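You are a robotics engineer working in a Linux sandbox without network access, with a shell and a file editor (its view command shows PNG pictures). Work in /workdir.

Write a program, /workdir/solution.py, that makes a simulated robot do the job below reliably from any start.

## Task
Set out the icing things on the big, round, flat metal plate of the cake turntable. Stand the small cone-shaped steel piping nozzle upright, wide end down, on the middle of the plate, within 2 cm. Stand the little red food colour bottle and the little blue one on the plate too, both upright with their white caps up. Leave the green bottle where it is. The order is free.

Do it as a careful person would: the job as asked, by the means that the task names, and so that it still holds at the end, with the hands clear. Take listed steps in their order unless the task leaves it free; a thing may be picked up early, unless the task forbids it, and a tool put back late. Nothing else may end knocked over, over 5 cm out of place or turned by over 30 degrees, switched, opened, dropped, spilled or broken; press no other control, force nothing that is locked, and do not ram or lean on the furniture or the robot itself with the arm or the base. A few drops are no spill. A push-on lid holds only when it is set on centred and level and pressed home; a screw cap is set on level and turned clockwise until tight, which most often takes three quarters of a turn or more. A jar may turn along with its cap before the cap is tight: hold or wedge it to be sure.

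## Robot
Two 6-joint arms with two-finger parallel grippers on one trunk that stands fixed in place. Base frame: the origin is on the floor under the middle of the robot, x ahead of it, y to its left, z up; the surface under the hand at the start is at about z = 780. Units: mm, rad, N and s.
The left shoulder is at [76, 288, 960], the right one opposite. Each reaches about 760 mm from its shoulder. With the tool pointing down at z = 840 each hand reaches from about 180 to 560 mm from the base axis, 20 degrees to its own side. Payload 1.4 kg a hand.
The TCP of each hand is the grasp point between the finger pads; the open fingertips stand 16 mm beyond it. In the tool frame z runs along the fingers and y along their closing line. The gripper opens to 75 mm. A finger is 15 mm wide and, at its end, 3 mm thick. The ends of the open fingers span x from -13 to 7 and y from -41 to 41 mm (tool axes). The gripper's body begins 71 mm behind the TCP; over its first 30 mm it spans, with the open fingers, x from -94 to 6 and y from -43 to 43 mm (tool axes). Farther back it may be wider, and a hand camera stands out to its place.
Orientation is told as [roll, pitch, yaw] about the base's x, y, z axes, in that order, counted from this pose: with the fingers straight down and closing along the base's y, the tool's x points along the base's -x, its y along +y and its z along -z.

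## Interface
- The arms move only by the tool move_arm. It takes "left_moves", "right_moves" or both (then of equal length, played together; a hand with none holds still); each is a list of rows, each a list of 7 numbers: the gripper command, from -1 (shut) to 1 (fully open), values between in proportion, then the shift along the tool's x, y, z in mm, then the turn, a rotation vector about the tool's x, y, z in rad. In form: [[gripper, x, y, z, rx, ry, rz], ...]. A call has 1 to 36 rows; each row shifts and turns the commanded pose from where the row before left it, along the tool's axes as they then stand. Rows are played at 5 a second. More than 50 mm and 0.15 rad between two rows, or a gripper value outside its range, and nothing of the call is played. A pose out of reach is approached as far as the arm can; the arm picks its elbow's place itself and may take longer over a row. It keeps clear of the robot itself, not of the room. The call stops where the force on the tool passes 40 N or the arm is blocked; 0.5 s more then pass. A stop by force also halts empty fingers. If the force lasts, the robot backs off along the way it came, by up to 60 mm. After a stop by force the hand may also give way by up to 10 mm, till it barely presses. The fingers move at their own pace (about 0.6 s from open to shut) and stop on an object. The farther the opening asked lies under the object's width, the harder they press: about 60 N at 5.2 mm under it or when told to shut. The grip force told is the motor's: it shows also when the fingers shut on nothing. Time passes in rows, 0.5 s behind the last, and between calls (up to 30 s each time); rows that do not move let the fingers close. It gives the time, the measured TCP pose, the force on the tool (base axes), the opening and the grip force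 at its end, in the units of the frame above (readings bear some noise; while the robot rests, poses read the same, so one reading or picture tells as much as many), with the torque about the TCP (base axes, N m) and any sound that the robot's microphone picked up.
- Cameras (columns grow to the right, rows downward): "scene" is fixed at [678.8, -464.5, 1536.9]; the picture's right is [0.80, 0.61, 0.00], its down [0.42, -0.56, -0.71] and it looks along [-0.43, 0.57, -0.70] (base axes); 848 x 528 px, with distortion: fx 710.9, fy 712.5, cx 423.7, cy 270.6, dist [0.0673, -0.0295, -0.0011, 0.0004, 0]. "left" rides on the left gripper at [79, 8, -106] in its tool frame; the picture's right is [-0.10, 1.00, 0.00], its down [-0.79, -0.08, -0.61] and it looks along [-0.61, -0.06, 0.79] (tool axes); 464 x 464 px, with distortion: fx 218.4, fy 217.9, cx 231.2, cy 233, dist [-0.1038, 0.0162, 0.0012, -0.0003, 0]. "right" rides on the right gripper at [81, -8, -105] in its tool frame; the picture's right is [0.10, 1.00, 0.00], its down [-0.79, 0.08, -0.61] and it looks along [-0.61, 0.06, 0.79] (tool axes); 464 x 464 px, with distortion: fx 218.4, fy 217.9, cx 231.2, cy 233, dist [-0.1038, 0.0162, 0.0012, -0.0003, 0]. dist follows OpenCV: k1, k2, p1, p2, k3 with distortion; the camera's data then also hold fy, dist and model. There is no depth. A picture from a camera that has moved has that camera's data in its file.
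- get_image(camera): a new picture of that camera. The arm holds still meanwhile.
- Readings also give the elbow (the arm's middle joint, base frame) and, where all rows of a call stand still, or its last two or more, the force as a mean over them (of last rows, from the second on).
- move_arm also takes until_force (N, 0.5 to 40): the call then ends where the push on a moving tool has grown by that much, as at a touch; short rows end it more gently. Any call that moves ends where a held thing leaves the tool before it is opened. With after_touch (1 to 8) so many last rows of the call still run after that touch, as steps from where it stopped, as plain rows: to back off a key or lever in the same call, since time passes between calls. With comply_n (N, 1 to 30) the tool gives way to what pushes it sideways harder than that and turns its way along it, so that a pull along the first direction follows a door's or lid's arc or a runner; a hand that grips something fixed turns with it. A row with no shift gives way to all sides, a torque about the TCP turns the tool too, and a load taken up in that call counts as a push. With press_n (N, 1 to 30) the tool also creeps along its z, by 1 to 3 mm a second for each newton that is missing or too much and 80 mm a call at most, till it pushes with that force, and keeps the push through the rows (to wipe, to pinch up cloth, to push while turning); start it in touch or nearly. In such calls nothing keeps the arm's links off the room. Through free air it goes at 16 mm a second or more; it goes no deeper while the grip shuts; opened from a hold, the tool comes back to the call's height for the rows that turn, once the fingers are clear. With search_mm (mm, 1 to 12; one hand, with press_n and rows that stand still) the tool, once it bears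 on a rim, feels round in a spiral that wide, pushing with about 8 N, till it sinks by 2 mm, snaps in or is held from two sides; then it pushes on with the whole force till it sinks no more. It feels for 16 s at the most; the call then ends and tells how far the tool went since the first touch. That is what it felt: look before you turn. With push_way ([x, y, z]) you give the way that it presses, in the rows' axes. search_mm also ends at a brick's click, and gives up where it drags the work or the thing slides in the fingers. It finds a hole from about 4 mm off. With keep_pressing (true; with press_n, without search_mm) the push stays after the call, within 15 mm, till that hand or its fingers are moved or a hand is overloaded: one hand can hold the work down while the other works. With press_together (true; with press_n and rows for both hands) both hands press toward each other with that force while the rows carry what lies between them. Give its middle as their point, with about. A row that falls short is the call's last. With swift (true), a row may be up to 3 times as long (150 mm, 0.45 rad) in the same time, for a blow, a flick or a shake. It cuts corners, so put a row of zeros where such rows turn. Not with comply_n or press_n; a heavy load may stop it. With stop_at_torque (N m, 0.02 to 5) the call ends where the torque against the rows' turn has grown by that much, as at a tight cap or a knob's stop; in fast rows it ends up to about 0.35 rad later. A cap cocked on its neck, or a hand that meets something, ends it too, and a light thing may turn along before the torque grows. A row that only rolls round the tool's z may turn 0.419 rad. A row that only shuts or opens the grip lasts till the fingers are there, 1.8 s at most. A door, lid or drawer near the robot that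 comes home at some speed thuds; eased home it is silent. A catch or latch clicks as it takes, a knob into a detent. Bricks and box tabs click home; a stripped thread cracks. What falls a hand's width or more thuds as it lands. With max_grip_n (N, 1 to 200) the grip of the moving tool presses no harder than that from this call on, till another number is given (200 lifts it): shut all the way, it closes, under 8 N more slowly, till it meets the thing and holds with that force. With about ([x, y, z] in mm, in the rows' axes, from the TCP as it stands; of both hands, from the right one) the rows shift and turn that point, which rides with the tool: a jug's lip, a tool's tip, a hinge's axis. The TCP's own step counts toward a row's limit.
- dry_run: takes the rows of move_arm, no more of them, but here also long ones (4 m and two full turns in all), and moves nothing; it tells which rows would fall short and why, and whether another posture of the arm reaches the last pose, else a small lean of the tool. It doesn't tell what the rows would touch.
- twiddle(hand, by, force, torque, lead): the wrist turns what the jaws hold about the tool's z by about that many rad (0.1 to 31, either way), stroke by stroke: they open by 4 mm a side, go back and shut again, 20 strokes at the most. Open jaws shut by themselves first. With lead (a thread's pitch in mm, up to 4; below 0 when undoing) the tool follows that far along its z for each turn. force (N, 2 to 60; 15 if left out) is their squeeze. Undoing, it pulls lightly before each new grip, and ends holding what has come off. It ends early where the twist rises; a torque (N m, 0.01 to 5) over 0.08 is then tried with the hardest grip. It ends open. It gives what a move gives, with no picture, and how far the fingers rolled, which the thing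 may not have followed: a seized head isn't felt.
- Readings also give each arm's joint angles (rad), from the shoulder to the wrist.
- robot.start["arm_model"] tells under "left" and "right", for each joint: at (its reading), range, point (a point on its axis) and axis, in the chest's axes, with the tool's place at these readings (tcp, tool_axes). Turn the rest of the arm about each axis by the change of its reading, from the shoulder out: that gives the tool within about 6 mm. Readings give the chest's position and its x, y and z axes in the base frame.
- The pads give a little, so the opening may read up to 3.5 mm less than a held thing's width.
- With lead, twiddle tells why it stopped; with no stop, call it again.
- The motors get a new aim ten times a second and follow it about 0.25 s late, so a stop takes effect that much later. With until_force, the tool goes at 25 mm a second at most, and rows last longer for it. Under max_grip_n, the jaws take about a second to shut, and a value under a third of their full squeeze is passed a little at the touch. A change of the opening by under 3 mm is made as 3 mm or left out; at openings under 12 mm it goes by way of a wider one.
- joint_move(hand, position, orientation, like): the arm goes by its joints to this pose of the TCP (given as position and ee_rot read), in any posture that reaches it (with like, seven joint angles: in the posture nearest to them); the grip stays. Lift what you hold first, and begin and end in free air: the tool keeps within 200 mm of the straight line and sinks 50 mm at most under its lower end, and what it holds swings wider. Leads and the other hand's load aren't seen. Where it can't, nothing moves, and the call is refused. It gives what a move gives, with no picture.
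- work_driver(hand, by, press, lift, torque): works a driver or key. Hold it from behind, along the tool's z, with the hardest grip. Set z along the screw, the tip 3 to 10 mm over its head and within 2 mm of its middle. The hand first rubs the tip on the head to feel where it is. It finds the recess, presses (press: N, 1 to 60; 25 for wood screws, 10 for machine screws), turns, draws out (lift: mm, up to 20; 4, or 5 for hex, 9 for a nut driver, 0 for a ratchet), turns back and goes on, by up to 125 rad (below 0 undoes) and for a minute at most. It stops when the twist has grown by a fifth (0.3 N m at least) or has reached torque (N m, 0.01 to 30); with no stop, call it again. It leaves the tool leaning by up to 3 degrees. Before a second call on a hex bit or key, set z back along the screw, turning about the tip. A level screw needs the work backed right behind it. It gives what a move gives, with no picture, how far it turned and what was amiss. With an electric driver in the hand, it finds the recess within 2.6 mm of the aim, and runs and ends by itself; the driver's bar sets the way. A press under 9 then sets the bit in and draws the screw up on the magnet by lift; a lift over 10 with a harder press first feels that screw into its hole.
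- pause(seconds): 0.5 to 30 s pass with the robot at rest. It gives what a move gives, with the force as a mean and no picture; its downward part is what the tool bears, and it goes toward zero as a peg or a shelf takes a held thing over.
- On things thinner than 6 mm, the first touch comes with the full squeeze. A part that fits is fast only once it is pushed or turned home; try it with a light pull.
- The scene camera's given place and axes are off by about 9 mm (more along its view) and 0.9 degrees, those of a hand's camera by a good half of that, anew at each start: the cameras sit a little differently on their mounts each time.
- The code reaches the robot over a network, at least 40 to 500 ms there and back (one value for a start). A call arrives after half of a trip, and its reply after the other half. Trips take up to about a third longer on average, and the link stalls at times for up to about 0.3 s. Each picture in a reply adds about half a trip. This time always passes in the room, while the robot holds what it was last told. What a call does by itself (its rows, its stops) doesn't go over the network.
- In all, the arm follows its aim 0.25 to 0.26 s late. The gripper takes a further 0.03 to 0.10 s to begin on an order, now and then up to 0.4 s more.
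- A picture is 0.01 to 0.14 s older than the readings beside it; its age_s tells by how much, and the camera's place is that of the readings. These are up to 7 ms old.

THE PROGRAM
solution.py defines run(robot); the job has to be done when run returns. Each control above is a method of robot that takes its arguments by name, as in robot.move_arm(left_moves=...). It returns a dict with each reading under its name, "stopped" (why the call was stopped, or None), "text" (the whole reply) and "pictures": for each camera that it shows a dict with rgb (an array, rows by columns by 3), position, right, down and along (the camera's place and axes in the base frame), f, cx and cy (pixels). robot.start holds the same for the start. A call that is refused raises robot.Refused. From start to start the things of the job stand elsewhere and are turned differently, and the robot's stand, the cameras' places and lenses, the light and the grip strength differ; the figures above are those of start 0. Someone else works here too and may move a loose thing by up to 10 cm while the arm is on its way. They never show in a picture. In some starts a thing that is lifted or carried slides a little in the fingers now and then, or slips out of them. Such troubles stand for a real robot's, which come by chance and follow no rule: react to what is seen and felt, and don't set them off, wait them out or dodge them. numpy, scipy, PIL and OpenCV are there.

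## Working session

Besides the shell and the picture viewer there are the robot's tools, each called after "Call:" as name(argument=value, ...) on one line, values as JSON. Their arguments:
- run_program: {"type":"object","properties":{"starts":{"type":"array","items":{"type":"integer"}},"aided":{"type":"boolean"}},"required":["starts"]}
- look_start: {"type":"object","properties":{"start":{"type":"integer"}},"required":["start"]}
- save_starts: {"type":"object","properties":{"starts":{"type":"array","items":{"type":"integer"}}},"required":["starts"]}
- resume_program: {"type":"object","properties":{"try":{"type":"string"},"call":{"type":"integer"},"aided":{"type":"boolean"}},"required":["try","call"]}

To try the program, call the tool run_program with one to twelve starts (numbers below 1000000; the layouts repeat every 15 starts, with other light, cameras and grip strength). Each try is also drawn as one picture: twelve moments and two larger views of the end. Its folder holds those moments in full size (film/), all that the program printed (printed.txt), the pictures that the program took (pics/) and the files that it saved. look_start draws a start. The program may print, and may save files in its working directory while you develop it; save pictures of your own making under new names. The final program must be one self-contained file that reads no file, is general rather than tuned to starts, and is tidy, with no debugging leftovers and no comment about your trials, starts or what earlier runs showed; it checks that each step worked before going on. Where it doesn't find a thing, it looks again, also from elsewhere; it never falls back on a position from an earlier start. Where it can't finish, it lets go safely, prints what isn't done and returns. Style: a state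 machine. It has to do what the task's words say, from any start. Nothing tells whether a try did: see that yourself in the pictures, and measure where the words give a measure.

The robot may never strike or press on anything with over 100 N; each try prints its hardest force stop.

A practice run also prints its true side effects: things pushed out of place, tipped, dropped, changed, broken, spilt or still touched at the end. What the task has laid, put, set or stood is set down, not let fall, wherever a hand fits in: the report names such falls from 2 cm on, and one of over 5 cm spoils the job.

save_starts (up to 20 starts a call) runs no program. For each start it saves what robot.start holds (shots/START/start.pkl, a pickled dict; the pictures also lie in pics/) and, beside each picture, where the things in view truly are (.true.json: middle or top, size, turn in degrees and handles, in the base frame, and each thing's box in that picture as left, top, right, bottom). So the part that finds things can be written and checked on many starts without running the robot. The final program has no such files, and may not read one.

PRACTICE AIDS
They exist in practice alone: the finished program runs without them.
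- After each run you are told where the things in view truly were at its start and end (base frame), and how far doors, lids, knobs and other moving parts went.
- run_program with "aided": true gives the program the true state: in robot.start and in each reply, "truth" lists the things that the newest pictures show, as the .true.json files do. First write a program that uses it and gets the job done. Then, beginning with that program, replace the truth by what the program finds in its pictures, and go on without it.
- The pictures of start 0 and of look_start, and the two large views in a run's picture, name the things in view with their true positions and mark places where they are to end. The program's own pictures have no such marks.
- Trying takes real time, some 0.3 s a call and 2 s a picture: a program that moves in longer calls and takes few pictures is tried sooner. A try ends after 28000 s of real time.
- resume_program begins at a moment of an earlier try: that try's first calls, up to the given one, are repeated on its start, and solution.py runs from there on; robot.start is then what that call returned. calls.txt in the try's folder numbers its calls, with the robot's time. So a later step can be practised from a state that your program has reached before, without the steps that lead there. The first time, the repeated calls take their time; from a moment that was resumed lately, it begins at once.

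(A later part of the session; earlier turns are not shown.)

```bash
cd /workdir && cat src/p4.py
```

```text
# ---------------------------------------------------------------- moving

GRIP_FORCE, PULL_FORCE = 20, 10
FRICTION = np.array([4, 0, 8, 7, 6, 6]) * 1e-3
FRICTION_BY_REACH = np.array([0, 0.026, 0, 0, 0, 0]) * 1e-3


class Blocked(Exception):
    """An arm didn't get where it was sent."""


class Arms:
    """Moves the arms to true poses, making up for the joints' errors and their lag."""

    def __init__(self, robot, world):
        self.robot, self.world, self.reading = robot, world, robot.start
        self.aims = {hand: read_joints(robot.start, hand) for hand in SIDES}
        self.openings = dict.fromkeys(SIDES, FULL_GAP)
        self.last_moved = "left"

    def joints(self, hand):
        return self.world.joints(hand, self.reading)

    def tool(self, hand):
        return tool_pose(hand, self.joints(hand))

    def gap(self, hand):
        return self.reading[hand + "_finger_gap"]

    def look(self, camera):
        """Take a picture, and tell which things it showed."""
        picture = self.robot.get_image(camera=camera)["pictures"][camera]
        return self.world.update(View(camera, picture, self.reading))

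    def _play(self, hand, aims, **options):
        """Aim the arm at these joint angles, one a row. Tells why it stopped, if it did."""
        fingers = 2 * self.openings[hand] / FULL_GAP - 1
        for first in range(0, len(aims), 36):
            part = aims[first:first + 36]
            poses = [tool_pose(hand, q) for q in [self.aims[hand], *part]]
            rows = [[fingers, *map(float, (b.p - a.p) @ a.R), *map(float, a.turn_to(b))]
                    for a, b in zip(poses, poses[1:])]
            self.reading = self.robot.move_arm(**{hand + "_moves": rows}, **options)
            self.last_moved = hand
            stopped = self.reading["stopped"] or next(
                (key for key in self.reading if "out of reach" in key), None)
            if stopped:
                self.aims[hand] = read_joints(self.reading, hand)
                return stopped
            self.aims[hand] = part[-1]
        return None

    def _run(self, hand, path):
        """Run through true joint angles, each aimed as far ahead as friction holds it back."""
        aims, last = [self.aims[hand]], read_joints(self.reading, hand)
        lead = aims[0] - last
        for q in path - self.world.joint_errors(hand):
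            reach = length((tool_pose(hand, q).p - arm_base(hand))[:2])
            friction = FRICTION + FRICTION_BY_REACH * reach
            way = np.sign(q - last) * (np.abs(q - last) > 0.002)
            lead = np.where(way, way * np.clip(way * lead, friction, 2.5 * friction), lead)
            last = np.where(way, q, last)
            aims += between(hand, aims[-1], q + lead, 45, 0.14)
        return self._play(hand, aims[1:])

    def set_fingers(self, hand, opening, force=GRIP_FORCE):
        self.openings[hand] = opening
        self._play(hand, [self.aims[hand]] * 2, max_grip_n=force)

    def relax(self, hand):
        """Aim the arm at where it is, so that it presses on nothing."""
        self._play(hand, between(hand, self.aims[hand], read_joints(self.reading, hand), 45, 0.14))

    def follow(self, hand, vias):
        """Go through these joint angles."""
        path = [self.joints(hand)]
        for q in vias:
            path += between(hand, path[-1], q, 30, 0.11)
        stopped = self._run(hand, np.array(path))
        if stopped or length(self.tool(hand).p - tool_pose(hand, path[-1]).p) > 25:
            raise Blocked(stopped or "the arm fell short")

    def slide(self, hand, pose, step=8):
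        """Go straight to a pose. Tells why the arm stopped, if it did."""
        path = [joint_angles(hand, p) for p in self.tool(hand).steps_to(pose, step, 0.06)]
        if any(q is None for q in path):
            raise Blocked("out of reach")
        return self._run(hand, np.array(path))

    def miss(self, hand, pose):
        """How far the tool is from a pose; height counts half."""
        tool = self.tool(hand)
        return max(length((tool.p - pose.p) * (1, 1, 0.5)), 50 * length(tool.turn_to(pose)))

    def settle(self, hand, pose, tolerance):
        """Go straight to a pose, and correct until the tool is there."""
        for _ in range(6):
            if self.miss(hand, pose) < tolerance:
                return
            stopped = self.slide(hand, pose)
            if stopped:
                raise Blocked(stopped)
        if self.miss(hand, pose) > tolerance + 5:
            raise Blocked("the arm fell short")

    def touch_down(self, hand, pose):
        """Sink to a pose at which the tool is due to touch, and on till it sinks no more."""
        for depth in (2, 5, 5, 5):
            before = self.tool(hand).p[2]
            stopped = self.slide(hand, pose.shifted(-depth * UP), step=3)
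            after = self.tool(hand).p[2]
            if stopped or after < pose.p[2] - 3 or (depth > 2 and after > before - 1):
                break
        self.relax(hand)


# ---------------------------------------------------------------- the job

MOST_STEPS = 250
MOST_MOVES = 20
MOST_SETBACKS = 8       # within one move
MOST_SEARCHES = 14      # looks in a row for things that aren't found


class State(Enum):
    SURVEY = auto()     # look until it is known where the things are
    CHOOSE = auto()     # pick the next thing, and plan its move
    APPROACH = auto()   # bring the open hand before it
    ALIGN = auto()      # get it between the fingers, by sight
    GRASP = auto()
    CARRY = auto()
    SET_DOWN = auto()
    RELEASE = auto()
    PULL = auto()       # draw a lying thing to where it can be stood up
    CHECK = auto()      # look over the finished work
    RECOVER = auto()    # after a slip, a miss or a stop
    LET_GO = auto()     # lay down what can't be brought to any place
    FINISH = auto()
    DONE = auto()


class Task:
    """Each state is a method of the same name that returns the next state."""

    def __init__(self, robot):
        self.robot, self.world = robot, World(robot.start)
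        self.arms, self.planner = Arms(robot, self.world), Planner(self.world)
        self.wanted = [self.world.nozzle, self.world.red, self.world.blue]
        self.thing = self.grip = self.way = None    # the move in hand; way is a Place or a Pull
        self.felt_gap = 0
        self.moves = self.setbacks = 0
        self.viewpoints = []                        # tool poses looked from since the last move
        self.checked = False

    def run(self):
        for camera in ("scene", *SIDES):
            self.world.update(View(camera, self.robot.start["pictures"][camera], self.robot.start))
        state, steps = State.SURVEY, 0
        while state is not State.DONE:
            steps += 1
            if steps > MOST_STEPS or self.setbacks > MOST_SETBACKS:
                state = State.LET_GO if self.holder() else State.FINISH
            try:
                state = getattr(self, state.name.lower())()
            except (Blocked, self.robot.Refused) as trouble:
                print(f"{state.name}: {trouble}")
                state = State.RECOVER

    # ---- helpers

    def in_place(self, thing):
        if thing.posture != "standing" or thing.floor != PLATE_Z or thing.dropped:
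            return False
        off_centre = length(self.world.pose_of(thing).p - self.world.plate)
        return off_centre < 12 if thing is self.world.nozzle else 35 < off_centre < 80

    def holder(self):
        """The hand that is thought to hold the thing, if any."""
        return self.thing and self.thing.hand

    def load(self, hand):
        return self.world.balls_of(self.thing) if hand == self.holder() else None

    def still_held(self):
        """Feel whether the thing is there, and whether it has slid."""
        gap = self.arms.gap(self.grip.hand)
        if gap < 4:
            return False
        if gap < self.felt_gap - 1.5:
            print(f"the {self.thing.name} has slid in the fingers")
            self.world.feel(self.thing, gap)
            self.felt_gap = gap
        return True

    def taking_pose(self):
        return self.planner.taking_pose(self.thing, self.grip)

    def setting_pose(self):
        return self.planner.setting_pose(self.way, self.world.pose_of(self.thing))

    def route(self, hand, goal):
        gap = max(self.arms.gap(hand), self.arms.openings[hand])
        room = Room(self.world, hand)
        route = goal is not None and room.route(self.arms.joints(hand), goal, gap, self.load(hand))
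        if not route:
            raise Blocked("no clear way")
        return route

    def travel(self, hand, goal):
        across, down = self.route(hand, goal)
        self.arms.follow(hand, across + down)

    def park(self, hand):
        if length(self.arms.joints(hand) - parked(hand)) > 0.2:
            self.travel(hand, parked(hand))

    def inspect(self, target, thing):
        """Look at a point from a new place near by, and tell which things showed."""
        def dislike(option):
            cost, hand, q = option
            pose = tool_pose(hand, q)
            return (cost + 1.5 * (hand != self.arms.last_moved)
                    + 5 * sum(pose.distance(earlier) < 60 for earlier in self.viewpoints))

        for _, hand, q in sorted(self.planner.viewpoints(target, thing), key=dislike)[:6]:
            self.park(OTHER_HAND[hand])
            if Room(self.world, hand).route(self.arms.joints(hand), q, FULL_GAP):
                self.viewpoints.append(tool_pose(hand, q))
                self.travel(hand, q)
                return self.arms.look(hand)
        self.viewpoints.append(Pose(target))
        return self.arms.look("scene")

    def peek(self, hand):
        """Look round the plate's rim at a thing that it hides."""
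        room, out = Room(self.world, hand), self.world.middle_of(self.thing) - self.world.plate
        for distance in (100, 70, 40):
            q = room.moved(self.arms.joints(hand), distance * heading(azimuth(out)))
            if q is not None and room.route(self.arms.joints(hand), q, FULL_GAP):
                self.travel(hand, q)
                self.arms.look(hand)
                return

    def watch(self, hand):
        """Look again until the thing is seen to stay where it is."""
        for _ in range(4):
            if self.thing not in self.arms.look(hand) or self.thing.sightings > 1:
                return

    def plan_holds(self, planned, limit):
        """Whether the thing is still about where it was, with room for the hand."""
        if not self.thing.sightings or planned.distance(self.taking_pose()) > limit:
            return False
        room = Room(self.world, self.grip.hand)
        return room.cost(self.taking_pose(), self.grip.opening, least=0) < math.inf

    def withdraw(self, hand):
        """Open the fingers and draw them back the way they came in."""
        self.arms.set_fingers(hand, self.grip.opening)
        self.arms.settle(hand, self.arms.tool(hand).backed_off(STAND_OFF), 4)

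    # ---- states

    def survey(self):
        world = self.world
        if not world.plate_known:
            for hand in SIDES:
                self.park(hand)
            for camera in ("scene", *SIDES):
                self.arms.look(camera)
            return State.SURVEY if world.plate_known else State.FINISH
        doubtful = [thing for thing in self.wanted if thing.sightings < 2]
        if not doubtful or len(self.viewpoints) >= MOST_SEARCHES:
            return State.CHOOSE
        thing = max(doubtful, key=lambda thing: thing.posture is not None)
        if thing.posture:
            sightings = thing.sightings
            if thing not in self.inspect(world.middle_of(thing), thing):
                thing.sightings = sightings
                world.doubt(thing)
        else:
            thing.may_lie |= len(self.viewpoints) > MOST_SEARCHES / 2
            self.inspect(world.likeliest_spot(thing), thing)
        return State.SURVEY

    def choose(self):
        self.planner.note_table()
        todo = [thing for thing in self.wanted if thing.sightings and not self.in_place(thing)]
        for thing, grip, way in self.plans(todo if self.moves < MOST_MOVES else []):
            if grip:
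                self.thing, self.grip, self.way = thing, grip, way
                self.moves, self.setbacks, self.checked = self.moves + 1, 0, False
                return State.APPROACH
        return State.FINISH if self.checked else State.CHECK

    def plans(self, things):
        """Moves straight to a goal come first, then those to a stopover, then pulls."""
        for thing in things:
            yield thing, *self.planner.best_move(thing, self.planner.goals(thing))[1:]
        for thing in things:
            yield thing, *self.planner.best_move(thing, self.planner.stopovers(thing))[1:]
        for thing in things:
            if thing.posture == "lying":
                yield thing, *self.planner.best_pull(thing)

    def approach(self):
        hand, thing, planned = self.grip.hand, self.thing, self.taking_pose()
        self.park(OTHER_HAND[hand])
        across, _ = self.route(hand, joint_angles(hand, planned.backed_off(STAND_OFF)))
        self.arms.follow(hand, across)
        self.viewpoints = []
        if thing not in self.arms.look(hand) and thing.sightings:
            self.peek(hand)
        if not self.plan_holds(planned, 15):
            self.watch(hand)
            return State.SURVEY
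        self.arms.openings[hand] = self.grip.opening
        self.travel(hand, joint_angles(hand, self.taking_pose().backed_off(STAND_OFF)))
        return State.ALIGN

    def align(self):
        hand = self.grip.hand
        for way, tolerance in ((STAND_OFF, 3), (0, 1.8), (0, 1.8), (0, 1.8)):
            planned = self.taking_pose()
            if way == 0 and self.arms.miss(hand, planned) > 20:
                self.arms.settle(hand, planned.backed_off(20), 3)
            self.arms.settle(hand, planned.backed_off(way), tolerance)
            self.arms.look(hand)
            if not self.plan_holds(planned, 10):
                self.arms.settle(hand, planned.backed_off(STAND_OFF), 4)
                self.watch(hand)
                return State.SURVEY
            if way == 0 and self.arms.miss(hand, self.taking_pose()) < 2.5:
                break
        self.thing.may_lie = True
        if self.thing.posture == "lying":
            self.arms.touch_down(hand, self.taking_pose().shifted(-OVER_FLOOR * UP))
        return State.PULL if isinstance(self.way, Pull) else State.GRASP

    def grasp(self):
        hand, thing = self.grip.hand, self.thing
        self.arms.set_fingers(hand, 0)
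        self.felt_gap = self.arms.gap(hand)
        if abs(self.felt_gap - self.grip.width) > 6.5:
            raise Blocked(f"missed the {thing.name}")
        lift = self.planner.first_lift(thing)
        self.world.hold(thing, hand, self.arms.tool(hand))
        self.arms.settle(hand, self.arms.tool(hand).shifted(lift * UP), min(3, lift / 3))
        return State.CARRY if self.still_held() else State.RECOVER

    def carry(self):
        hand, over = self.grip.hand, self.setting_pose().shifted(OVER_PLACE * UP)
        across, down = self.route(hand, joint_angles(hand, over))
        self.arms.follow(hand, across + down[:-2])
        if not self.still_held():
            return State.RECOVER
        self.arms.settle(hand, self.setting_pose().shifted(OVER_PLACE * UP), 4)
        return State.SET_DOWN if self.still_held() else State.RECOVER

    def set_down(self):
        hand = self.grip.hand
        self.arms.look(hand)
        if Room(self.world, hand).cost(self.setting_pose(), self.grip.opening, least=0) == math.inf:
            raise Blocked(f"no room to stand the {self.thing.name} as it sits in the fingers")
        self.arms.settle(hand, self.setting_pose().shifted(10 * UP), 3)
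        if not self.still_held():
            return State.RECOVER
        self.arms.touch_down(hand, self.setting_pose())
        return State.RELEASE if self.still_held() else State.RECOVER

    def release(self):
        hand, thing = self.grip.hand, self.thing
        pose = self.arms.tool(hand) @ self.world.pose_of(thing)
        self.world.put(thing, pose, PLATE_Z + self.way.offset[2])
        self.withdraw(hand)
        self.arms.look(hand)
        return State.SURVEY

    def pull(self):
        hand, thing, middle = self.grip.hand, self.thing, self.world.middle_of(self.thing)
        poses = self.way.poses(self.taking_pose().shifted(OVER_FLOOR * UP), middle)
        path = [joint_angles(hand, pose) for pose in poses]
        if any(q is None for q in path):
            raise Blocked("out of reach")
        self.world.lose(thing, middle + self.way.shift / 2)
        self.arms.set_fingers(hand, 0, PULL_FORCE)
        self.arms.follow(hand, path)
        self.arms.touch_down(hand, poses[-1].shifted(-2 * OVER_FLOOR * UP))
        self.withdraw(hand)
        self.watch(hand)
        return State.SURVEY

    def check(self):
        """Have each thing seen once more, with the hand well away from it."""
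        for thing in self.wanted:
            thing.sightings = min(thing.sightings, 1)
        self.checked, self.viewpoints = True, []
        self.inspect(self.world.plate + 20 * UP, self.world.nozzle)
        return State.SURVEY

    def recover(self):
        hand, thing = self.arms.last_moved, self.thing
        self.setbacks += 1
        if self.holder() and self.still_held():
            self.world.shunned += [self.arms.tool(hand), self.setting_pose()]
            grip = replace(self.grip, held=self.world.pose_of(thing))
            for offsets in (self.planner.goals(thing), self.planner.stopovers(thing)):
                _, place = self.planner.best_place(thing, grip, offsets)
                if place and self.setbacks < 4:
                    self.way = place
                    return State.CARRY
            return State.LET_GO
        if self.holder():
            print(f"the {thing.name} has slipped out of the fingers")
            thing.dropped = True
            self.world.lose(thing, self.arms.tool(hand).p)
            self.arms.set_fingers(hand, self.grip.opening)
        else:
            self.world.shunned.append(self.arms.tool(hand))
            if self.grip and hand == self.grip.hand:
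                self.give_way(hand)
        self.arms.look(hand)
        self.arms.look("scene")
        return State.SURVEY

    def give_way(self, hand):
        """Shun the grip that failed, draw the hand back, and take nothing for granted."""
        if self.thing.posture:
            self.world.shunned.append(self.taking_pose())
            self.thing.sightings, self.thing.may_lie = 0, True
        if self.setbacks < 3:
            self.withdraw(hand)

    def let_go(self):
        hand, thing = self.grip.hand, self.thing
        room, q = Room(self.world, hand), self.arms.joints(hand)
        while (lower := room.moved(q, -3 * UP)) is not None:
            if room.arm_clearances(lower, self.felt_gap, self.load(hand)).min() < -2:
                break
            q = lower
        with suppress(Blocked, self.robot.Refused):
            self.arms.follow(hand, [q])
        thing.dropped = True
        self.world.lose(thing, self.arms.tool(hand).p)
        self.withdraw(hand)
        return State.SURVEY

    def finish(self):
        for hand in SIDES:
            with suppress(Blocked, self.robot.Refused):
                self.park(hand)
        for thing in self.wanted:
            if not self.in_place(thing):
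                print(f"not done: the {thing.name} hasn't been stood in its place")
        return State.DONE


def run(robot):
    Task(robot).run()
```

```bash
cd /workdir && cat src/p1.py
```

```text
"""Stand the piping nozzle and the red and blue bottles on the cake turntable.

The program is a state machine (class Task) on top of four helpers:
  World    fits the known shapes to the pictures. One Kalman filter holds where the
           things are, and how far the joints and cameras are off their readings.
  Room     tells how close a hand would come to anything.
  Planner  picks hand, grip and route, so that one grip serves to take and to set down.
  Arms     turns poses into rows of move_arm.
Units are mm and rad, in the base frame unless said otherwise.
"""
import itertools
import math
from contextlib import suppress
from dataclasses import dataclass, replace
from enum import Enum, auto

import cv2
import numpy as np
from scipy.spatial.distance import cdist
from scipy.spatial.transform import Rotation

# ---------------------------------------------------------------- geometry

UP = np.array([0.0, 0.0, 1.0])


def rot_x(angle):
    c, s = math.cos(angle), math.sin(angle)
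    return np.array([[1, 0, 0], [0, c, -s], [0, s, c]])


def rot_y(angle):
    c, s = math.cos(angle), math.sin(angle)
    return np.array([[c, 0, s], [0, 1, 0], [-s, 0, c]])


def rot_z(angle):
    c, s = math.cos(angle), math.sin(angle)
    return np.array([[c, -s, 0], [s, c, 0], [0, 0, 1]])


def heading(angle):
    """The level unit vector at this angle from the base's x."""
    return np.array([math.cos(angle), math.sin(angle), 0.0])


def azimuth(vector):
    return math.atan2(vector[1], vector[0])


def length(vectors):
    return np.sqrt(np.sum(np.square(vectors), axis=-1))


def dot(a, b):
    return np.sum(a * b, axis=-1)


def ring(count):
    """Level unit vectors, evenly spread round the circle."""
    angles = np.arange(count) * 2 * np.pi / count
    return np.stack([np.cos(angles), np.sin(angles), np.zeros(count)], axis=1)


def grid(*axes):
    return np.stack(np.meshgrid(*axes, indexing="ij"), axis=-1).reshape(-1, len(axes))


class Pose:
    """A place p and a turn R."""

    def __init__(self, p, R=np.eye(3)):
        self.p, self.R = np.asarray(p, float), R

    def __call__(self, points):
        return np.asarray(points) @ self.R.T + self.p

    def __matmul__(self, other):
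        return Pose(self(other.p), self.R @ other.R)

    def inverse(self):
        return Pose(-self.p @ self.R, self.R.T)

    def shifted(self, shift):
        return Pose(self.p + shift, self.R)

    def backed_off(self, distance):
        """Drawn back along its own z."""
        return self.shifted(-distance * self.R[:, 2])

    def turn_to(self, other):
        return Rotation.from_matrix(self.R.T @ other.R).as_rotvec()

    def distance(self, other):
        """The shift, or what the turn amounts to at a finger's length, whichever is more."""
        return max(length(other.p - self.p), 50 * length(self.turn_to(other)))

    def steps_to(self, other, shift, turn):
        """Poses on the straight way to the other, at most this far apart."""
        way, axis = other.p - self.p, self.turn_to(other)
        count = max(1, math.ceil(length(way) / shift), math.ceil(length(axis) / turn))
        return [Pose(self.p + t * way, self.R @ Rotation.from_rotvec(t * axis).as_matrix())
                for t in np.arange(1, count + 1) / count]


# ---------------------------------------------------------------- the robot's build

SIDES = {"left": 1, "right": -1}
OTHER_HAND = {"left": "right", "right": "left"}
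FINGERS_DOWN = np.diag([-1.0, 1.0, -1.0])
UPPER_ARM = 264.0
FOREARM = np.array([-60.0, 0.0, 245.0])
WRIST_LINK = 74.0
WRIST_TO_TCP = np.array([44.2, 0.0, 166.3])
LONGEST_REACH = 513.0
JOINT_LOW = np.array([-2.583, -1.536, 0.42, -1.536, 0.035, -2.059])
JOINT_HIGH = np.array([3.019, 2.059, 3.054, 1.536, 3.107, 2.059])
FULL_GAP = 75.0

CAMERA_PLACE = np.array([80.0, 0.0, -106.0])    # in tool axes
PAD = np.array([-2.0, 0.0, 8.0])                # where a gripped thing's axis is to pass
TIP_CORNERS = np.array([(6.0, 0.0, 16.0), (-8.0, 0.0, 16.0)])

# Sections of a finger: tool z, the tool x of its slanted edge, and its thickness.
FINGER_SECTIONS = np.array([(-66, -92, 25), (-56, -92, 23), (-47, -75, 21), (-35, -50, 16),
                            (-22, -37, 11), (-7, -27, 7), (10, -13, 4), (16, -8, 3)], float)
# The edges of a finger that its camera sees: tool x, distance outward from the pad, tool z.
FINGER_OUTLINE = np.array([
    (6.4, 21.7, -47), (6.4, 11, -21.6), (5.7, 7.4, -10.7), (5.8, 2.8, 14.9), (5.8, 0.2, 16.2),
    (-5.2, 0.2, 16.2), (-13, 0.1, 8), (-27.5, 0.7, -8.7), (-45.1, 1.7, -30.1)])


def arm_base(hand):
    return np.array([60.0, 300.0 * SIDES[hand], 960.0])


def tool_axes(yaw, pitch):
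    """Fingers leaning by pitch from straight down towards yaw, closing on a level line."""
    return rot_z(yaw) @ rot_y(-pitch) @ FINGERS_DOWN


def on_finger(points, side, gap):
    """Points of a finger, in tool axes."""
    return (points + (0, gap / 2, 0)) * (1, side, 1)


def finger_skin():
    points = []
    for z in np.linspace(-66, 16, 13):
        edge, thickness = (np.interp(z, *FINGER_SECTIONS[:, (0, k)].T) for k in (1, 2))
        points.append(grid(np.linspace(edge, 6, 2 + int(-edge / 14)), (0, thickness), (z,)))
    return np.concatenate(points)


def body_balls():
    """Centres and radii that cover the gripper's body and its camera, in tool axes."""
    box = grid(np.linspace(-88, 0, 6), np.linspace(-37, 37, 5), (-64, -80, -95))
    others = np.array([(-44, 0, -110, 32), (-44, 0, -135, 32), (10, 0, -124, 12),
                       (35, 0, -124, 12), (60, 0, -124, 14), (88, 8, -117, 18), (88, -8, -117, 18)])
    return np.r_[box, others[:, :3]], np.r_[np.full(len(box), 8.0), others[:, 3]]


FINGER_SKIN = finger_skin()
BODY_CENTRES, BODY_RADII = body_balls()


def arm_links(hand, q):
    """The elbow, the forearm's end, the wrist and the tool at these joint angles."""
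    side = SIDES[hand]
    R = rot_z(-side * q[0])
    shoulder = arm_base(hand) + 20 * R[:, 0]
    R = R @ rot_y(q[1])
    elbow = shoulder + UPPER_ARM * R[:, 2]
    R = R @ rot_y(q[2])
    forearm_end = elbow + R @ FOREARM
    R = R @ rot_y(q[3])
    wrist = Pose(forearm_end + WRIST_LINK * R[:, 2], R)
    R = R @ rot_x(side * (math.pi / 2 - q[4])) @ rot_z(-side * q[5])
    return elbow, forearm_end, wrist, Pose(wrist.p + R @ WRIST_TO_TCP, R)


def tool_pose(hand, q):
    return arm_links(hand, q)[3]


def arm_balls(hand, q, gap):
    """Centres and radii of balls that cover the forearm, the wrist and the hand."""
    elbow, forearm_end, wrist, tool = arm_links(hand, q)
    forearm = np.linspace(elbow, forearm_end, 7)
    fingers = np.concatenate([on_finger(FINGER_SKIN, side, gap) for side in (1, -1)])
    return (np.r_[forearm, wrist([(0, 0, 0), (-50, 0, 0)]), tool(BODY_CENTRES), tool(fingers)],
            np.r_[np.full(9, 42.0), BODY_RADII, np.zeros(len(fingers))])


def joint_angles(hand, pose):
    """The joint angles that give this tool pose, or None where it lies too far off."""
    side = SIDES[hand]
    wrist = pose.p - pose.R @ WRIST_TO_TCP - arm_base(hand)
    swing = azimuth(wrist)
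    M = rot_z(-swing) @ pose.R
    lean = math.atan2(M[0, 2], M[2, 2]) % (2 * math.pi)
    out = math.hypot(wrist[0], wrist[1]) - 20 - WRIST_LINK * math.sin(lean)
    up = wrist[2] - WRIST_LINK * math.cos(lean)
    reach, forearm = math.hypot(out, up), math.hypot(*FOREARM)
    if not 100 < reach < LONGEST_REACH:
        return None
    bend = math.acos((reach ** 2 - UPPER_ARM ** 2 - forearm ** 2) / (2 * UPPER_ARM * forearm))
    shoulder = math.atan2(out, up) - math.atan2(forearm * math.sin(bend),
                                                UPPER_ARM + forearm * math.cos(bend))
    elbow = bend + math.atan2(-FOREARM[0], FOREARM[2])
    return np.array([-side * swing, shoulder, elbow, lean - shoulder - elbow,
                     math.pi / 2 + side * math.asin(np.clip(M[1, 2], -1, 1)),
                     -side * math.atan2(M[1, 0], M[1, 1])])


def read_pose(reading, hand):
    turn = Rotation.from_euler("xyz", reading[hand + "_ee_rot"]).as_matrix()
    return Pose(reading[hand + "_position"], turn @ FINGERS_DOWN)


def read_joints(reading, hand):
    """The six joints that move; the third of the seven readings is a dummy."""
    return np.delete(np.array(reading[hand + "_joint angles"], float), 2)


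# ---------------------------------------------------------------- the things' shapes

TABLE_Z = 780.0
PLATE_UNDERSIDE_Z = 862.0
PLATE_Z = 874.0
PLATE_RADIUS = 130.0
FOOT_RADIUS = 85.0
# Radius, underside and top of the plate, and of the discs that cover its foot and stem.
TURNTABLE_DISCS = ((PLATE_RADIUS, PLATE_UNDERSIDE_Z, PLATE_Z), (FOOT_RADIUS, TABLE_Z, TABLE_Z + 14),
                   (60, TABLE_Z, TABLE_Z + 30), (35, TABLE_Z, PLATE_UNDERSIDE_Z))


@dataclass(frozen=True)
class Shape:
    """A round thing. Profiles and balls are (radius, height over its base)."""
    profiles: tuple     # of its convex parts, from the base up
    balls: tuple        # that fill it, for clearance and for what it hides
    widths: tuple       # (height, what the gripper reads there), where it tapers
    droop: float        # slope of its axis when it lies on its side
    grips: tuple        # (height of the grip, how little it is liked, openings to come in with)
    lying_grips: tuple  # heights at which it is taken when it lies

    @property
    def height(self):
        return self.profiles[-1][-1][1]

    def width_at(self, height):
        return np.interp(height, *zip(*self.widths))

    def height_at(self, width):
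        heights, widths = zip(*self.widths[::-1])
        return np.interp(width, widths, heights)

    def balls_at(self, pose):
        radii, heights = np.array(self.balls, float).T
        return pose(heights[:, None] * UP), radii

    def lying_pose(self, spot, angle):
        """With the rim of its base on this spot, and its top pointing at this azimuth."""
        return Pose(spot + self.width_at(0) / 2 * UP,
                    rot_z(angle) @ rot_y(math.pi / 2 + self.droop))


BOTTLE = Shape(
    profiles=(((12, 0), (12.5, 2), (12.5, 42), (7.4, 50)), ((7.4, 50), (7, 60), (3.1, 74))),
    balls=((13, 12), (13, 22), (13, 31), (13, 39), (8, 53), (7, 62), (5, 70)),
    widths=((42, 25), (50, 14.8), (60, 14), (74, 6)),
    droop=0.0,
    grips=((28, 0, (56, 40)), (38, 0.9, (56, 40)), (61, 4, (44, 30))),
    lying_grips=(24, 34))
NOZZLE = Shape(
    profiles=(((12.2, 0), (12.2, 4.5), (3.7, 42.5)),),
    balls=((12, 10), (9.5, 19), (7, 29), (5, 38)),
    widths=((0, 22), (42.5, 7)),
    droop=0.175,
    grips=((16, 0, (50, 38)), (21, 1.2, (50, 38)), (27, 3, (46, 36))),
    lying_grips=(13, 18))


class Thing:
    """One of the small things. Its three numbers in the filter mean, by its posture:
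    standing: x and y of its base;  lying: those and the azimuth of its axis;
    held: tool x and z of its base and its turn about the tool's y."""

    def __init__(self, name, shape, colour, slot):
        self.name, self.shape, self.colour, self.slot = name, shape, colour, slot
        self.posture = None     # None while it isn't known where it is
        self.floor = TABLE_Z    # height of what it rests on
        self.hand = None        # that holds it
        self.sightings = 0      # pictures that have shown it there since it was last missed
        self.last_place = None  # kept when it is lost
        self.may_lie = False    # whether it is also looked for on its side
        self.dropped = False    # since it was last set down
```

```bash
cd /workdir && sed -n 1,380p src/p2.py
```

```text
# ---------------------------------------------------------------- pictures

def camera_pose(picture):
    axes = np.stack([picture["right"], picture["down"], picture["along"]], axis=1)
    return Pose(picture["position"], Rotation.from_matrix(axes).as_matrix())


def colour_distance(a, b):
    """Between logarithms of colours. Brightness counts little, since shadows change it."""
    brightness = np.mean(a - b, axis=-1, keepdims=True)
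    return length(a - b - 0.7 * brightness)


class View:
    """A picture with its lens, its edge directions and its colours."""

    def __init__(self, name, picture, reading):
        self.name, self.read_camera = name, camera_pose(picture)
        self.hand, self.reading = name if name in SIDES else None, reading
        if self.hand:
            self.q, self.gap = read_joints(reading, name), reading[name + "_finger_gap"]
            self.from_read_tool = tool_pose(name, self.q).inverse() @ self.read_camera
        self.focal = np.array([picture["f"], picture.get("fy", picture["f"])])
        self.centre = np.array([picture["cx"], picture["cy"]])
        self.dist = np.array(picture.get("dist", np.zeros(5)), float)

        self.rgb = cv2.GaussianBlur(np.asarray(picture["rgb"], np.float32), (0, 0), 0.7)
        self.size = np.array(self.rgb.shape[1::-1])
        self.free = np.ones(self.rgb.shape[:2], np.uint8)   # 0 where the hand hides the view
        self.light = np.log(self.rgb.mean(axis=2) + 10)

        self.log = log = np.log(self.rgb + 20)
        du, dv = cv2.Sobel(log, cv2.CV_32F, 1, 0) / 8, cv2.Sobel(log, cv2.CV_32F, 0, 1) / 8
        uu, vv, uv = (cv2.GaussianBlur(dot(a, b), (0, 0), 0.7)
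                      for a, b in ((du, du), (dv, dv), (du, dv)))
        energy = uu + vv + 0.025 ** 2
        self.edge_cos, self.edge_sin = (uu - vv) / energy, 2 * uv / energy

        red, green, blue = np.moveaxis(np.log(self.rgb + 8), 2, 0)
        warm, cool = red - green, blue - green
        self.colours = {"red": (warm > 0.75) & (red > 3.9),
                        "blue": (warm < 0) & (cool > -0.25) & (cool - warm > 0.1),
                        "green": (warm < 0) & (cool < -0.4)}

    def project(self, points):
        """Pixels of points that are given in the camera's axes."""
        flat = np.clip(points[..., :2] / np.maximum(points[..., 2:], 1e-3), -2, 2)
        x, y = flat[..., 0], flat[..., 1]
        k1, k2, p1, p2, k3 = self.dist
        r2 = x * x + y * y
        scale = 1 + r2 * (k1 + r2 * (k2 + r2 * k3))
        bent = np.stack([x * scale + 2 * p1 * x * y + p2 * (r2 + 2 * x * x),
                         y * scale + 2 * p2 * x * y + p1 * (r2 + 2 * y * y)], axis=-1)
        return bent * self.focal + self.centre

    def rays(self, pixels):
        """Directions of pixels in the camera's axes."""
        flat = ((np.asarray(pixels, float) - self.centre) / self.focal).reshape(-1, 1, 2)
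        flat = cv2.undistortPoints(flat, np.eye(3), self.dist).reshape(-1, 2)
        return np.c_[flat, np.ones(len(flat))]

    def sample(self, image, pixels):
        index = np.clip(np.rint(pixels), 0, self.size - 1).astype(int)
        return image[index[..., 1], index[..., 0]]

    def shows(self, pixels):
        inside = np.all((pixels > 2) & (pixels < self.size - 3), axis=-1)
        return inside & (self.sample(self.free, pixels) > 0)

    def mask_balls(self, camera, centres, radii, margin):
        centres = camera.inverse()(centres)
        for centre, pixel, radius in zip(centres, self.project(centres), radii):
            if centre[2] > 0.4 * length(centre):
                size = (radius + margin) * self.focal[0] / centre[2]
                cv2.circle(self.free, (int(pixel[0]), int(pixel[1])), int(size), 0, -1)

    def agreement(self, pixels, normals):
        """From 1 where the picture has an edge with this normal to -1 where one crosses it."""
        nu, nv = normals[..., 0], normals[..., 1]
        return (self.sample(self.edge_cos, pixels) * (nu * nu - nv * nv)
                + self.sample(self.edge_sin, pixels) * 2 * nu * nv)

    def contrast(self, outline):
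        """From 0 to 1, how clearly what lies in an outline stands out from a plain ground."""
        if len(outline.pixels) < 8:
            return 0
        middle = outline.pixels.mean(axis=0)
        spokes = outline.pixels - middle
        outward = outline.normals * np.sign(dot(spokes, outline.normals))[:, None]
        around = outline.pixels + outward * (2.5 + 0.15 * length(spokes).mean())
        around = self.sample(self.log, around[self.shows(around)])
        within = self.sample(self.log, middle + np.r_[0.4 * spokes, 0.75 * spokes])
        if len(around) < 8:
            return 0
        ground = np.median(around, axis=0)
        within, around = (np.minimum(colour_distance(colours, ground) / 0.2, 1).mean()
                          for colours in (within, around))
        return within - around

    def nearest_edges(self, pixels, normals, reach):
        """The best edge along each normal, and how far to trust it."""
        steps = np.arange(-reach - 1, reach + 1.1, 0.5)
        line = (pixels[:, None] + steps[:, None] * normals[:, None]).astype(np.float32)
        shades = cv2.remap(self.rgb, line[..., 0], line[..., 1], cv2.INTER_LINEAR,
                           borderMode=cv2.BORDER_REPLICATE)
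        slope = length(shades[:, 2:] - shades[:, :-2])
        before, at, after, steps = slope[:, :-2], slope[:, 1:-1], slope[:, 2:], steps[2:-2]
        merit = (((at >= before) & (at >= after)) * np.sqrt(np.minimum(at, 30))
                 * np.exp(-0.5 * (steps / reach) ** 2))
        best = merit.argmax(axis=1)
        before, at, after, merit = (a[np.arange(len(best)), best]
                                    for a in (before, at, after, merit))
        offset = steps[best] + 0.25 * np.clip(
            (before - after) / (before - 2 * at + after - 1e-6), -1, 1)
        return pixels + offset[:, None] * normals, np.minimum(at / 8, 1) * (merit > 0)


def silhouette(profile, eye, count):
    """Points and tangents round a convex round part, as seen from the eye, in its own axes."""
    points = np.concatenate([radius * ring(48) + height * UP for radius, height in profile])
    along = points.mean(axis=0) - eye
    across = np.linalg.svd(along[None])[2][1:]
    flat = (points - eye) @ across.T / np.maximum((points - eye) @ along / length(along), 1)[:, None]
    hull = cv2.convexHull(np.float32(1000 * flat), returnPoints=False)[:, 0]
    hull = np.append(hull, hull[0])
    way = np.r_[0, np.cumsum(length(np.diff(flat[hull], axis=0)))]

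    def at(shares):
        return np.stack([np.interp(shares % 1 * way[-1], way, axis) for axis in points[hull].T], 1)

    shares = np.arange(count) / count
    return at(shares), at(shares + 0.005) - at(shares - 0.005)


def thing_outline(shape, eye):
    if len(shape.profiles) == 1:
        return silhouette(shape.profiles[0], eye, 36)
    body, cap = shape.profiles
    (low, low_way), (high, high_way) = silhouette(body, eye, 34), silhouette(cap, eye, 16)
    neck = cap[0][1]
    keep = np.r_[low[:, 2] < neck - 2, high[:, 2] > neck + 2]
    return np.r_[low, high][keep], np.r_[low_way, high_way][keep]


def turntable_outline(eye):
    """The plate's two rims and the near side of the foot, from the axis at z = 0."""
    out = ring(72)
    tangents = np.cross(UP, out)
    near = out @ eye > PLATE_RADIUS + 20
    circles = [(PLATE_RADIUS, PLATE_Z, near | (eye[2] > PLATE_Z + 15)),
               (PLATE_RADIUS, PLATE_UNDERSIDE_Z, near & (np.arange(72) % 2 == 0)),
               (FOOT_RADIUS, TABLE_Z, near & (np.arange(72) % 2 == 0))]
    return (np.concatenate([radius * out[keep] + z * UP for radius, z, keep in circles]),
            np.concatenate([tangents[keep] for _, _, keep in circles]))


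def fingers_outline(gap):
    points, tangents = [], []
    for side in (1, -1):
        corners = on_finger(FINGER_OUTLINE, side, gap)
        for start, end in zip(corners, corners[1:]):
            count = math.ceil(length(end - start) / 6)
            points += [start + (k + 0.5) / count * (end - start) for k in range(count)]
            tangents += [end - start] * count
    return np.array(points), np.array(tangents)


def hand_parts(gap):
    """Corners of convex parts that cover the hand, in tool axes."""
    sections = [grid((edge, 6), (0, thickness), (z,)) for z, edge, thickness in FINGER_SECTIONS]
    return ([on_finger(np.r_[lower, upper], side, gap)
             for lower, upper in zip(sections, sections[1:]) for side in (1, -1)]
            + [grid((-94, 7), (-46, 46), (-101, -57)), grid((-74, -14), (-30, 30), (-150, -100))])


# ---------------------------------------------------------------- what is where

TURNTABLE, FINGERS = "turntable", "fingers"
JOINT_SLOTS = {"left": slice(0, 6), "right": slice(6, 12)}
CAMERA_SLOTS = {"left": slice(12, 18), "right": slice(18, 24), "scene": slice(24, 30)}
PLATE_SLOT = slice(30, 32)
JOINT_ERRORS = (0.012, 0.018, 0.016, 0.035, 0.025, 0.045)
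JOINT_DRIFT = (0.004, 0.004, 0.004, 0.006, 0.006, 0.006)
HAND_CAMERA_ERRORS = (3, 3, 7, 0.006, 0.006, 0.006)
SCENE_CAMERA_ERRORS = (6, 6, 13, 0.011, 0.011, 0.011)
TRACK_SCORE, FIND_SCORE = 0.4, 0.45
FARTHEST_MOVE = 130
SEEING_RANGE = 450      # of a hand's camera, for the nozzle
WORK_AREA = (np.array([200.0, -520.0]), np.array([900.0, 520.0]))
SEARCH_HEIGHT = 12
SEARCH_OFFSETS = grid(np.arange(-330, 331, 30), np.arange(-420, 421, 30),
                      np.array([TABLE_Z - PLATE_Z, 0]) + SEARCH_HEIGHT)


@dataclass
class Fit:
    """An outline laid on a picture, and the filter's state if it is accepted."""
    score: float
    x: np.ndarray
    P: np.ndarray


@dataclass
class Outline:
    """The points of an item's outline that a view shows, in the item's own axes."""
    points: np.ndarray
    pixels: np.ndarray
    normals: np.ndarray
    share: float        # of the whole outline


class World:
    """Keeps track of the things, and of the errors of the joints and the cameras."""

    def __init__(self, start):
        self.nozzle = Thing("piping nozzle", NOZZLE, None, slice(32, 35))
        self.red = Thing("red bottle", BOTTLE, "red", slice(35, 38))
        self.blue = Thing("blue bottle", BOTTLE, "blue", slice(38, 41))
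        self.green = Thing("green bottle", BOTTLE, "green", slice(41, 44))
        self.things = [self.red, self.blue, self.green, self.nozzle]
        self.plate_known = False
        self.x = np.zeros(44)
        self.P = np.diag(np.square(np.r_[JOINT_ERRORS * 2, HAND_CAMERA_ERRORS * 2,
                                         SCENE_CAMERA_ERRORS, np.ones(14)]))
        self.mounts = {hand: read_pose(start, hand).inverse() @ camera_pose(start["pictures"][hand])
                       for hand in SIDES}
        self.last_q = {hand: read_joints(start, hand) for hand in SIDES}
        self.finger_fits = dict.fromkeys(SIDES, 0)
        self.unseen = np.ones(len(SEARCH_OFFSETS))  # how far each spot has escaped the cameras
        self.shunned = []                           # tool poses at which something went wrong

    # ---- poses

    @property
    def plate(self):
        """The middle of the plate's top."""
        return np.r_[self.x[PLATE_SLOT], PLATE_Z]

    def joint_errors(self, hand):
        return self.x[JOINT_SLOTS[hand]]

    def joints(self, hand, reading):
        """The true joint angles at a reading."""
        return read_joints(reading, hand) + self.joint_errors(hand)

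    def pose_of(self, thing, x=None):
        """The pose of a thing's base; in tool axes while it is held."""
        a, b, angle = (self.x if x is None else x)[thing.slot]
        if thing.posture == "held":
            return Pose((a, 0, b), rot_y(angle))
        if thing.posture == "lying":
            return thing.shape.lying_pose(np.array([a, b, thing.floor]), angle)
        return Pose((a, b, thing.floor))

    def middle_of(self, thing):
        return self.pose_of(thing)(thing.shape.height / 2 * UP)

    def balls_of(self, thing):
        return thing.shape.balls_at(self.pose_of(thing))

    def resting(self):
        return [thing for thing in self.things if thing.posture in ("standing", "lying")]

    def camera(self, view, x):
        """Where the camera of a view truly was, and its tool, if it rides on one."""
        error = x[CAMERA_SLOTS[view.name]]
        error = Pose(error[:3], rot_x(error[3]) @ rot_y(error[4]) @ rot_z(error[5]))
        if not view.hand:
            return view.read_camera @ error, None
        seat = tool_pose(view.hand, view.q + x[JOINT_SLOTS[view.hand]]) @ view.from_read_tool
        return seat @ error, seat @ self.mounts[view.hand].inverse()

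    def _frames(self, view, item, x):
        """The poses of an item and of the camera that sees it."""
        camera, tool = self.camera(view, x)
        if item is FINGERS:
            return tool, camera
        if item is TURNTABLE:
            return Pose(np.r_[x[PLATE_SLOT], 0]), camera
        pose = self.pose_of(item, x)
        return (tool @ pose if item.posture == "held" else pose), camera

    def _pixels(self, view, item, points, x):
        pose, camera = self._frames(view, item, x)
        return view.project((camera.inverse() @ pose)(points))

    # ---- the filter

    def _with(self, slot, values, spread):
        """The filter's state with the numbers of one slot set afresh."""
        x, P = self.x.copy(), self.P.copy()
        x[slot], P[slot, :], P[:, slot] = values, 0, 0
        P[slot, slot] = np.diag(np.square(spread))
        return x, P

    def put(self, thing, pose, floor):
        """Note that a thing was stood down at this pose."""
        thing.posture, thing.floor, thing.hand = "standing", floor, None
        thing.sightings, thing.dropped = 1, False
        self.x, self.P = self._with(thing.slot, (pose.p[0], pose.p[1], 0), (4, 4, 1))

    def hold(self, thing, hand, tool):
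        """Note that the hand has shut on a thing, with its tool at this pose."""
        held = tool.inverse() @ self.pose_of(thing)
        thing.posture, thing.hand = "held", hand
        angle = math.atan2(held.R[0, 2], held.R[2, 2])
        self.x, self.P = self._with(thing.slot, (held.p[0], held.p[2], angle), (1, 1, 0.02))

    def feel(self, thing, gap):
        """The fingers have closed further: a held thing has slid to where it is this wide."""
        pose = self.pose_of(thing)
        slide = thing.shape.height_at(gap) - pose.inverse()(TIP_CORNERS)[:, 2].min()
        self.P = self._loosened(thing)
        self.x[thing.slot][:2] = pose.backed_off(max(slide, 0)).p[::2]

    def lose(self, thing, last_place):
        """Note that it isn't known where a thing is."""
        thing.posture, thing.hand, thing.sightings, thing.last_place = None, None, 0, last_place
        self.unseen[:] = 1

    def doubt(self, thing):
        """A picture has failed to show a thing; the second time, it counts as lost."""
        if thing.sightings:
            thing.sightings = 0
        elif thing.posture:
            self.lose(thing, self.pose_of(thing).p)

    def likeliest_spot(self, thing):
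        """Where a lost thing is best looked for next. Each call tells of another spot."""
        spots = self.plate + SEARCH_OFFSETS
        near = self.plate - (60, 0, 0) if thing.last_place is None else thing.last_place
        chances = (self.unseen * np.exp(-length((spots - near)[:, :2]) / 100)
                   * [self.may_rest_at(spot, spot[2] - SEARCH_HEIGHT) for spot in spots])
        best = np.argmax(chances * (np.exp(-cdist(spots, spots) / 50) @ chances))
        self.unseen[length(spots - spots[best]) < 50] *= 0.3
        return spots[best]

    def _accept(self, fit):
        self.x, self.P = fit.x, fit.P

    def hidden(self, item, points, eye):
        """Which points the turntable or another thing hides from the eye."""
        sight = eye - points
        hidden = np.zeros(len(points), bool)
        if self.plate_known:
            for radius, low, high in TURNTABLE_DISCS[:1 if item is TURNTABLE else None]:
                shares = (np.linspace(low, high, 5)[:, None] - points[:, 2]) / (sight[:, 2] + 1e-9)
                over = length((points + shares[..., None] * sight)[..., :2] - self.x[PLATE_SLOT])
                hidden |= np.any((shares > 0.02) & (shares < 1) & (over < radius + 2), axis=0)
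        for other in self.resting():
            if other is not item:
                centres, radii = self.balls_of(other)
                offsets = centres[:, None] - points
                share = dot(offsets, sight) / dot(sight, sight)
                missed = length(offsets - share[..., None] * sight)
                hidden |= np.any((share > 0) & (share < 1) & (missed < radii[:, None]), axis=0)
        return hidden

    def _outline(self, view, item, x):
        pose, camera = self._frames(view, item, x)
        eye = pose.inverse()(camera.p)
        if item is FINGERS:
            points, tangents = fingers_outline(view.gap)
        elif item is TURNTABLE:
            points, tangents = turntable_outline(eye)
        else:
            points, tangents = thing_outline(item.shape, eye)
        into_camera = camera.inverse() @ pose
        pixels = view.project(into_camera(points))
        way = view.project(into_camera(points + 0.01 * tangents)) - pixels
        normals = way[:, ::-1] * (1, -1) / (length(way)[:, None] + 1e-12)
        keep = np.ones(len(points), bool)
        if item is not FINGERS:
            keep = view.shows(pixels) & (into_camera(points)[:, 2] > 40)
            if item is TURNTABLE or item.posture != "held":
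                keep &= ~self.hidden(item, pose(points), camera.p)
            else:
                x, y, _ = self.pose_of(item, x)(points).T
                keep |= (x > 4) | (np.abs(y) < view.gap / 2 - 1)
        return Outline(points[keep], pixels[keep], normals[keep], keep.mean() if len(keep) else 0)
```

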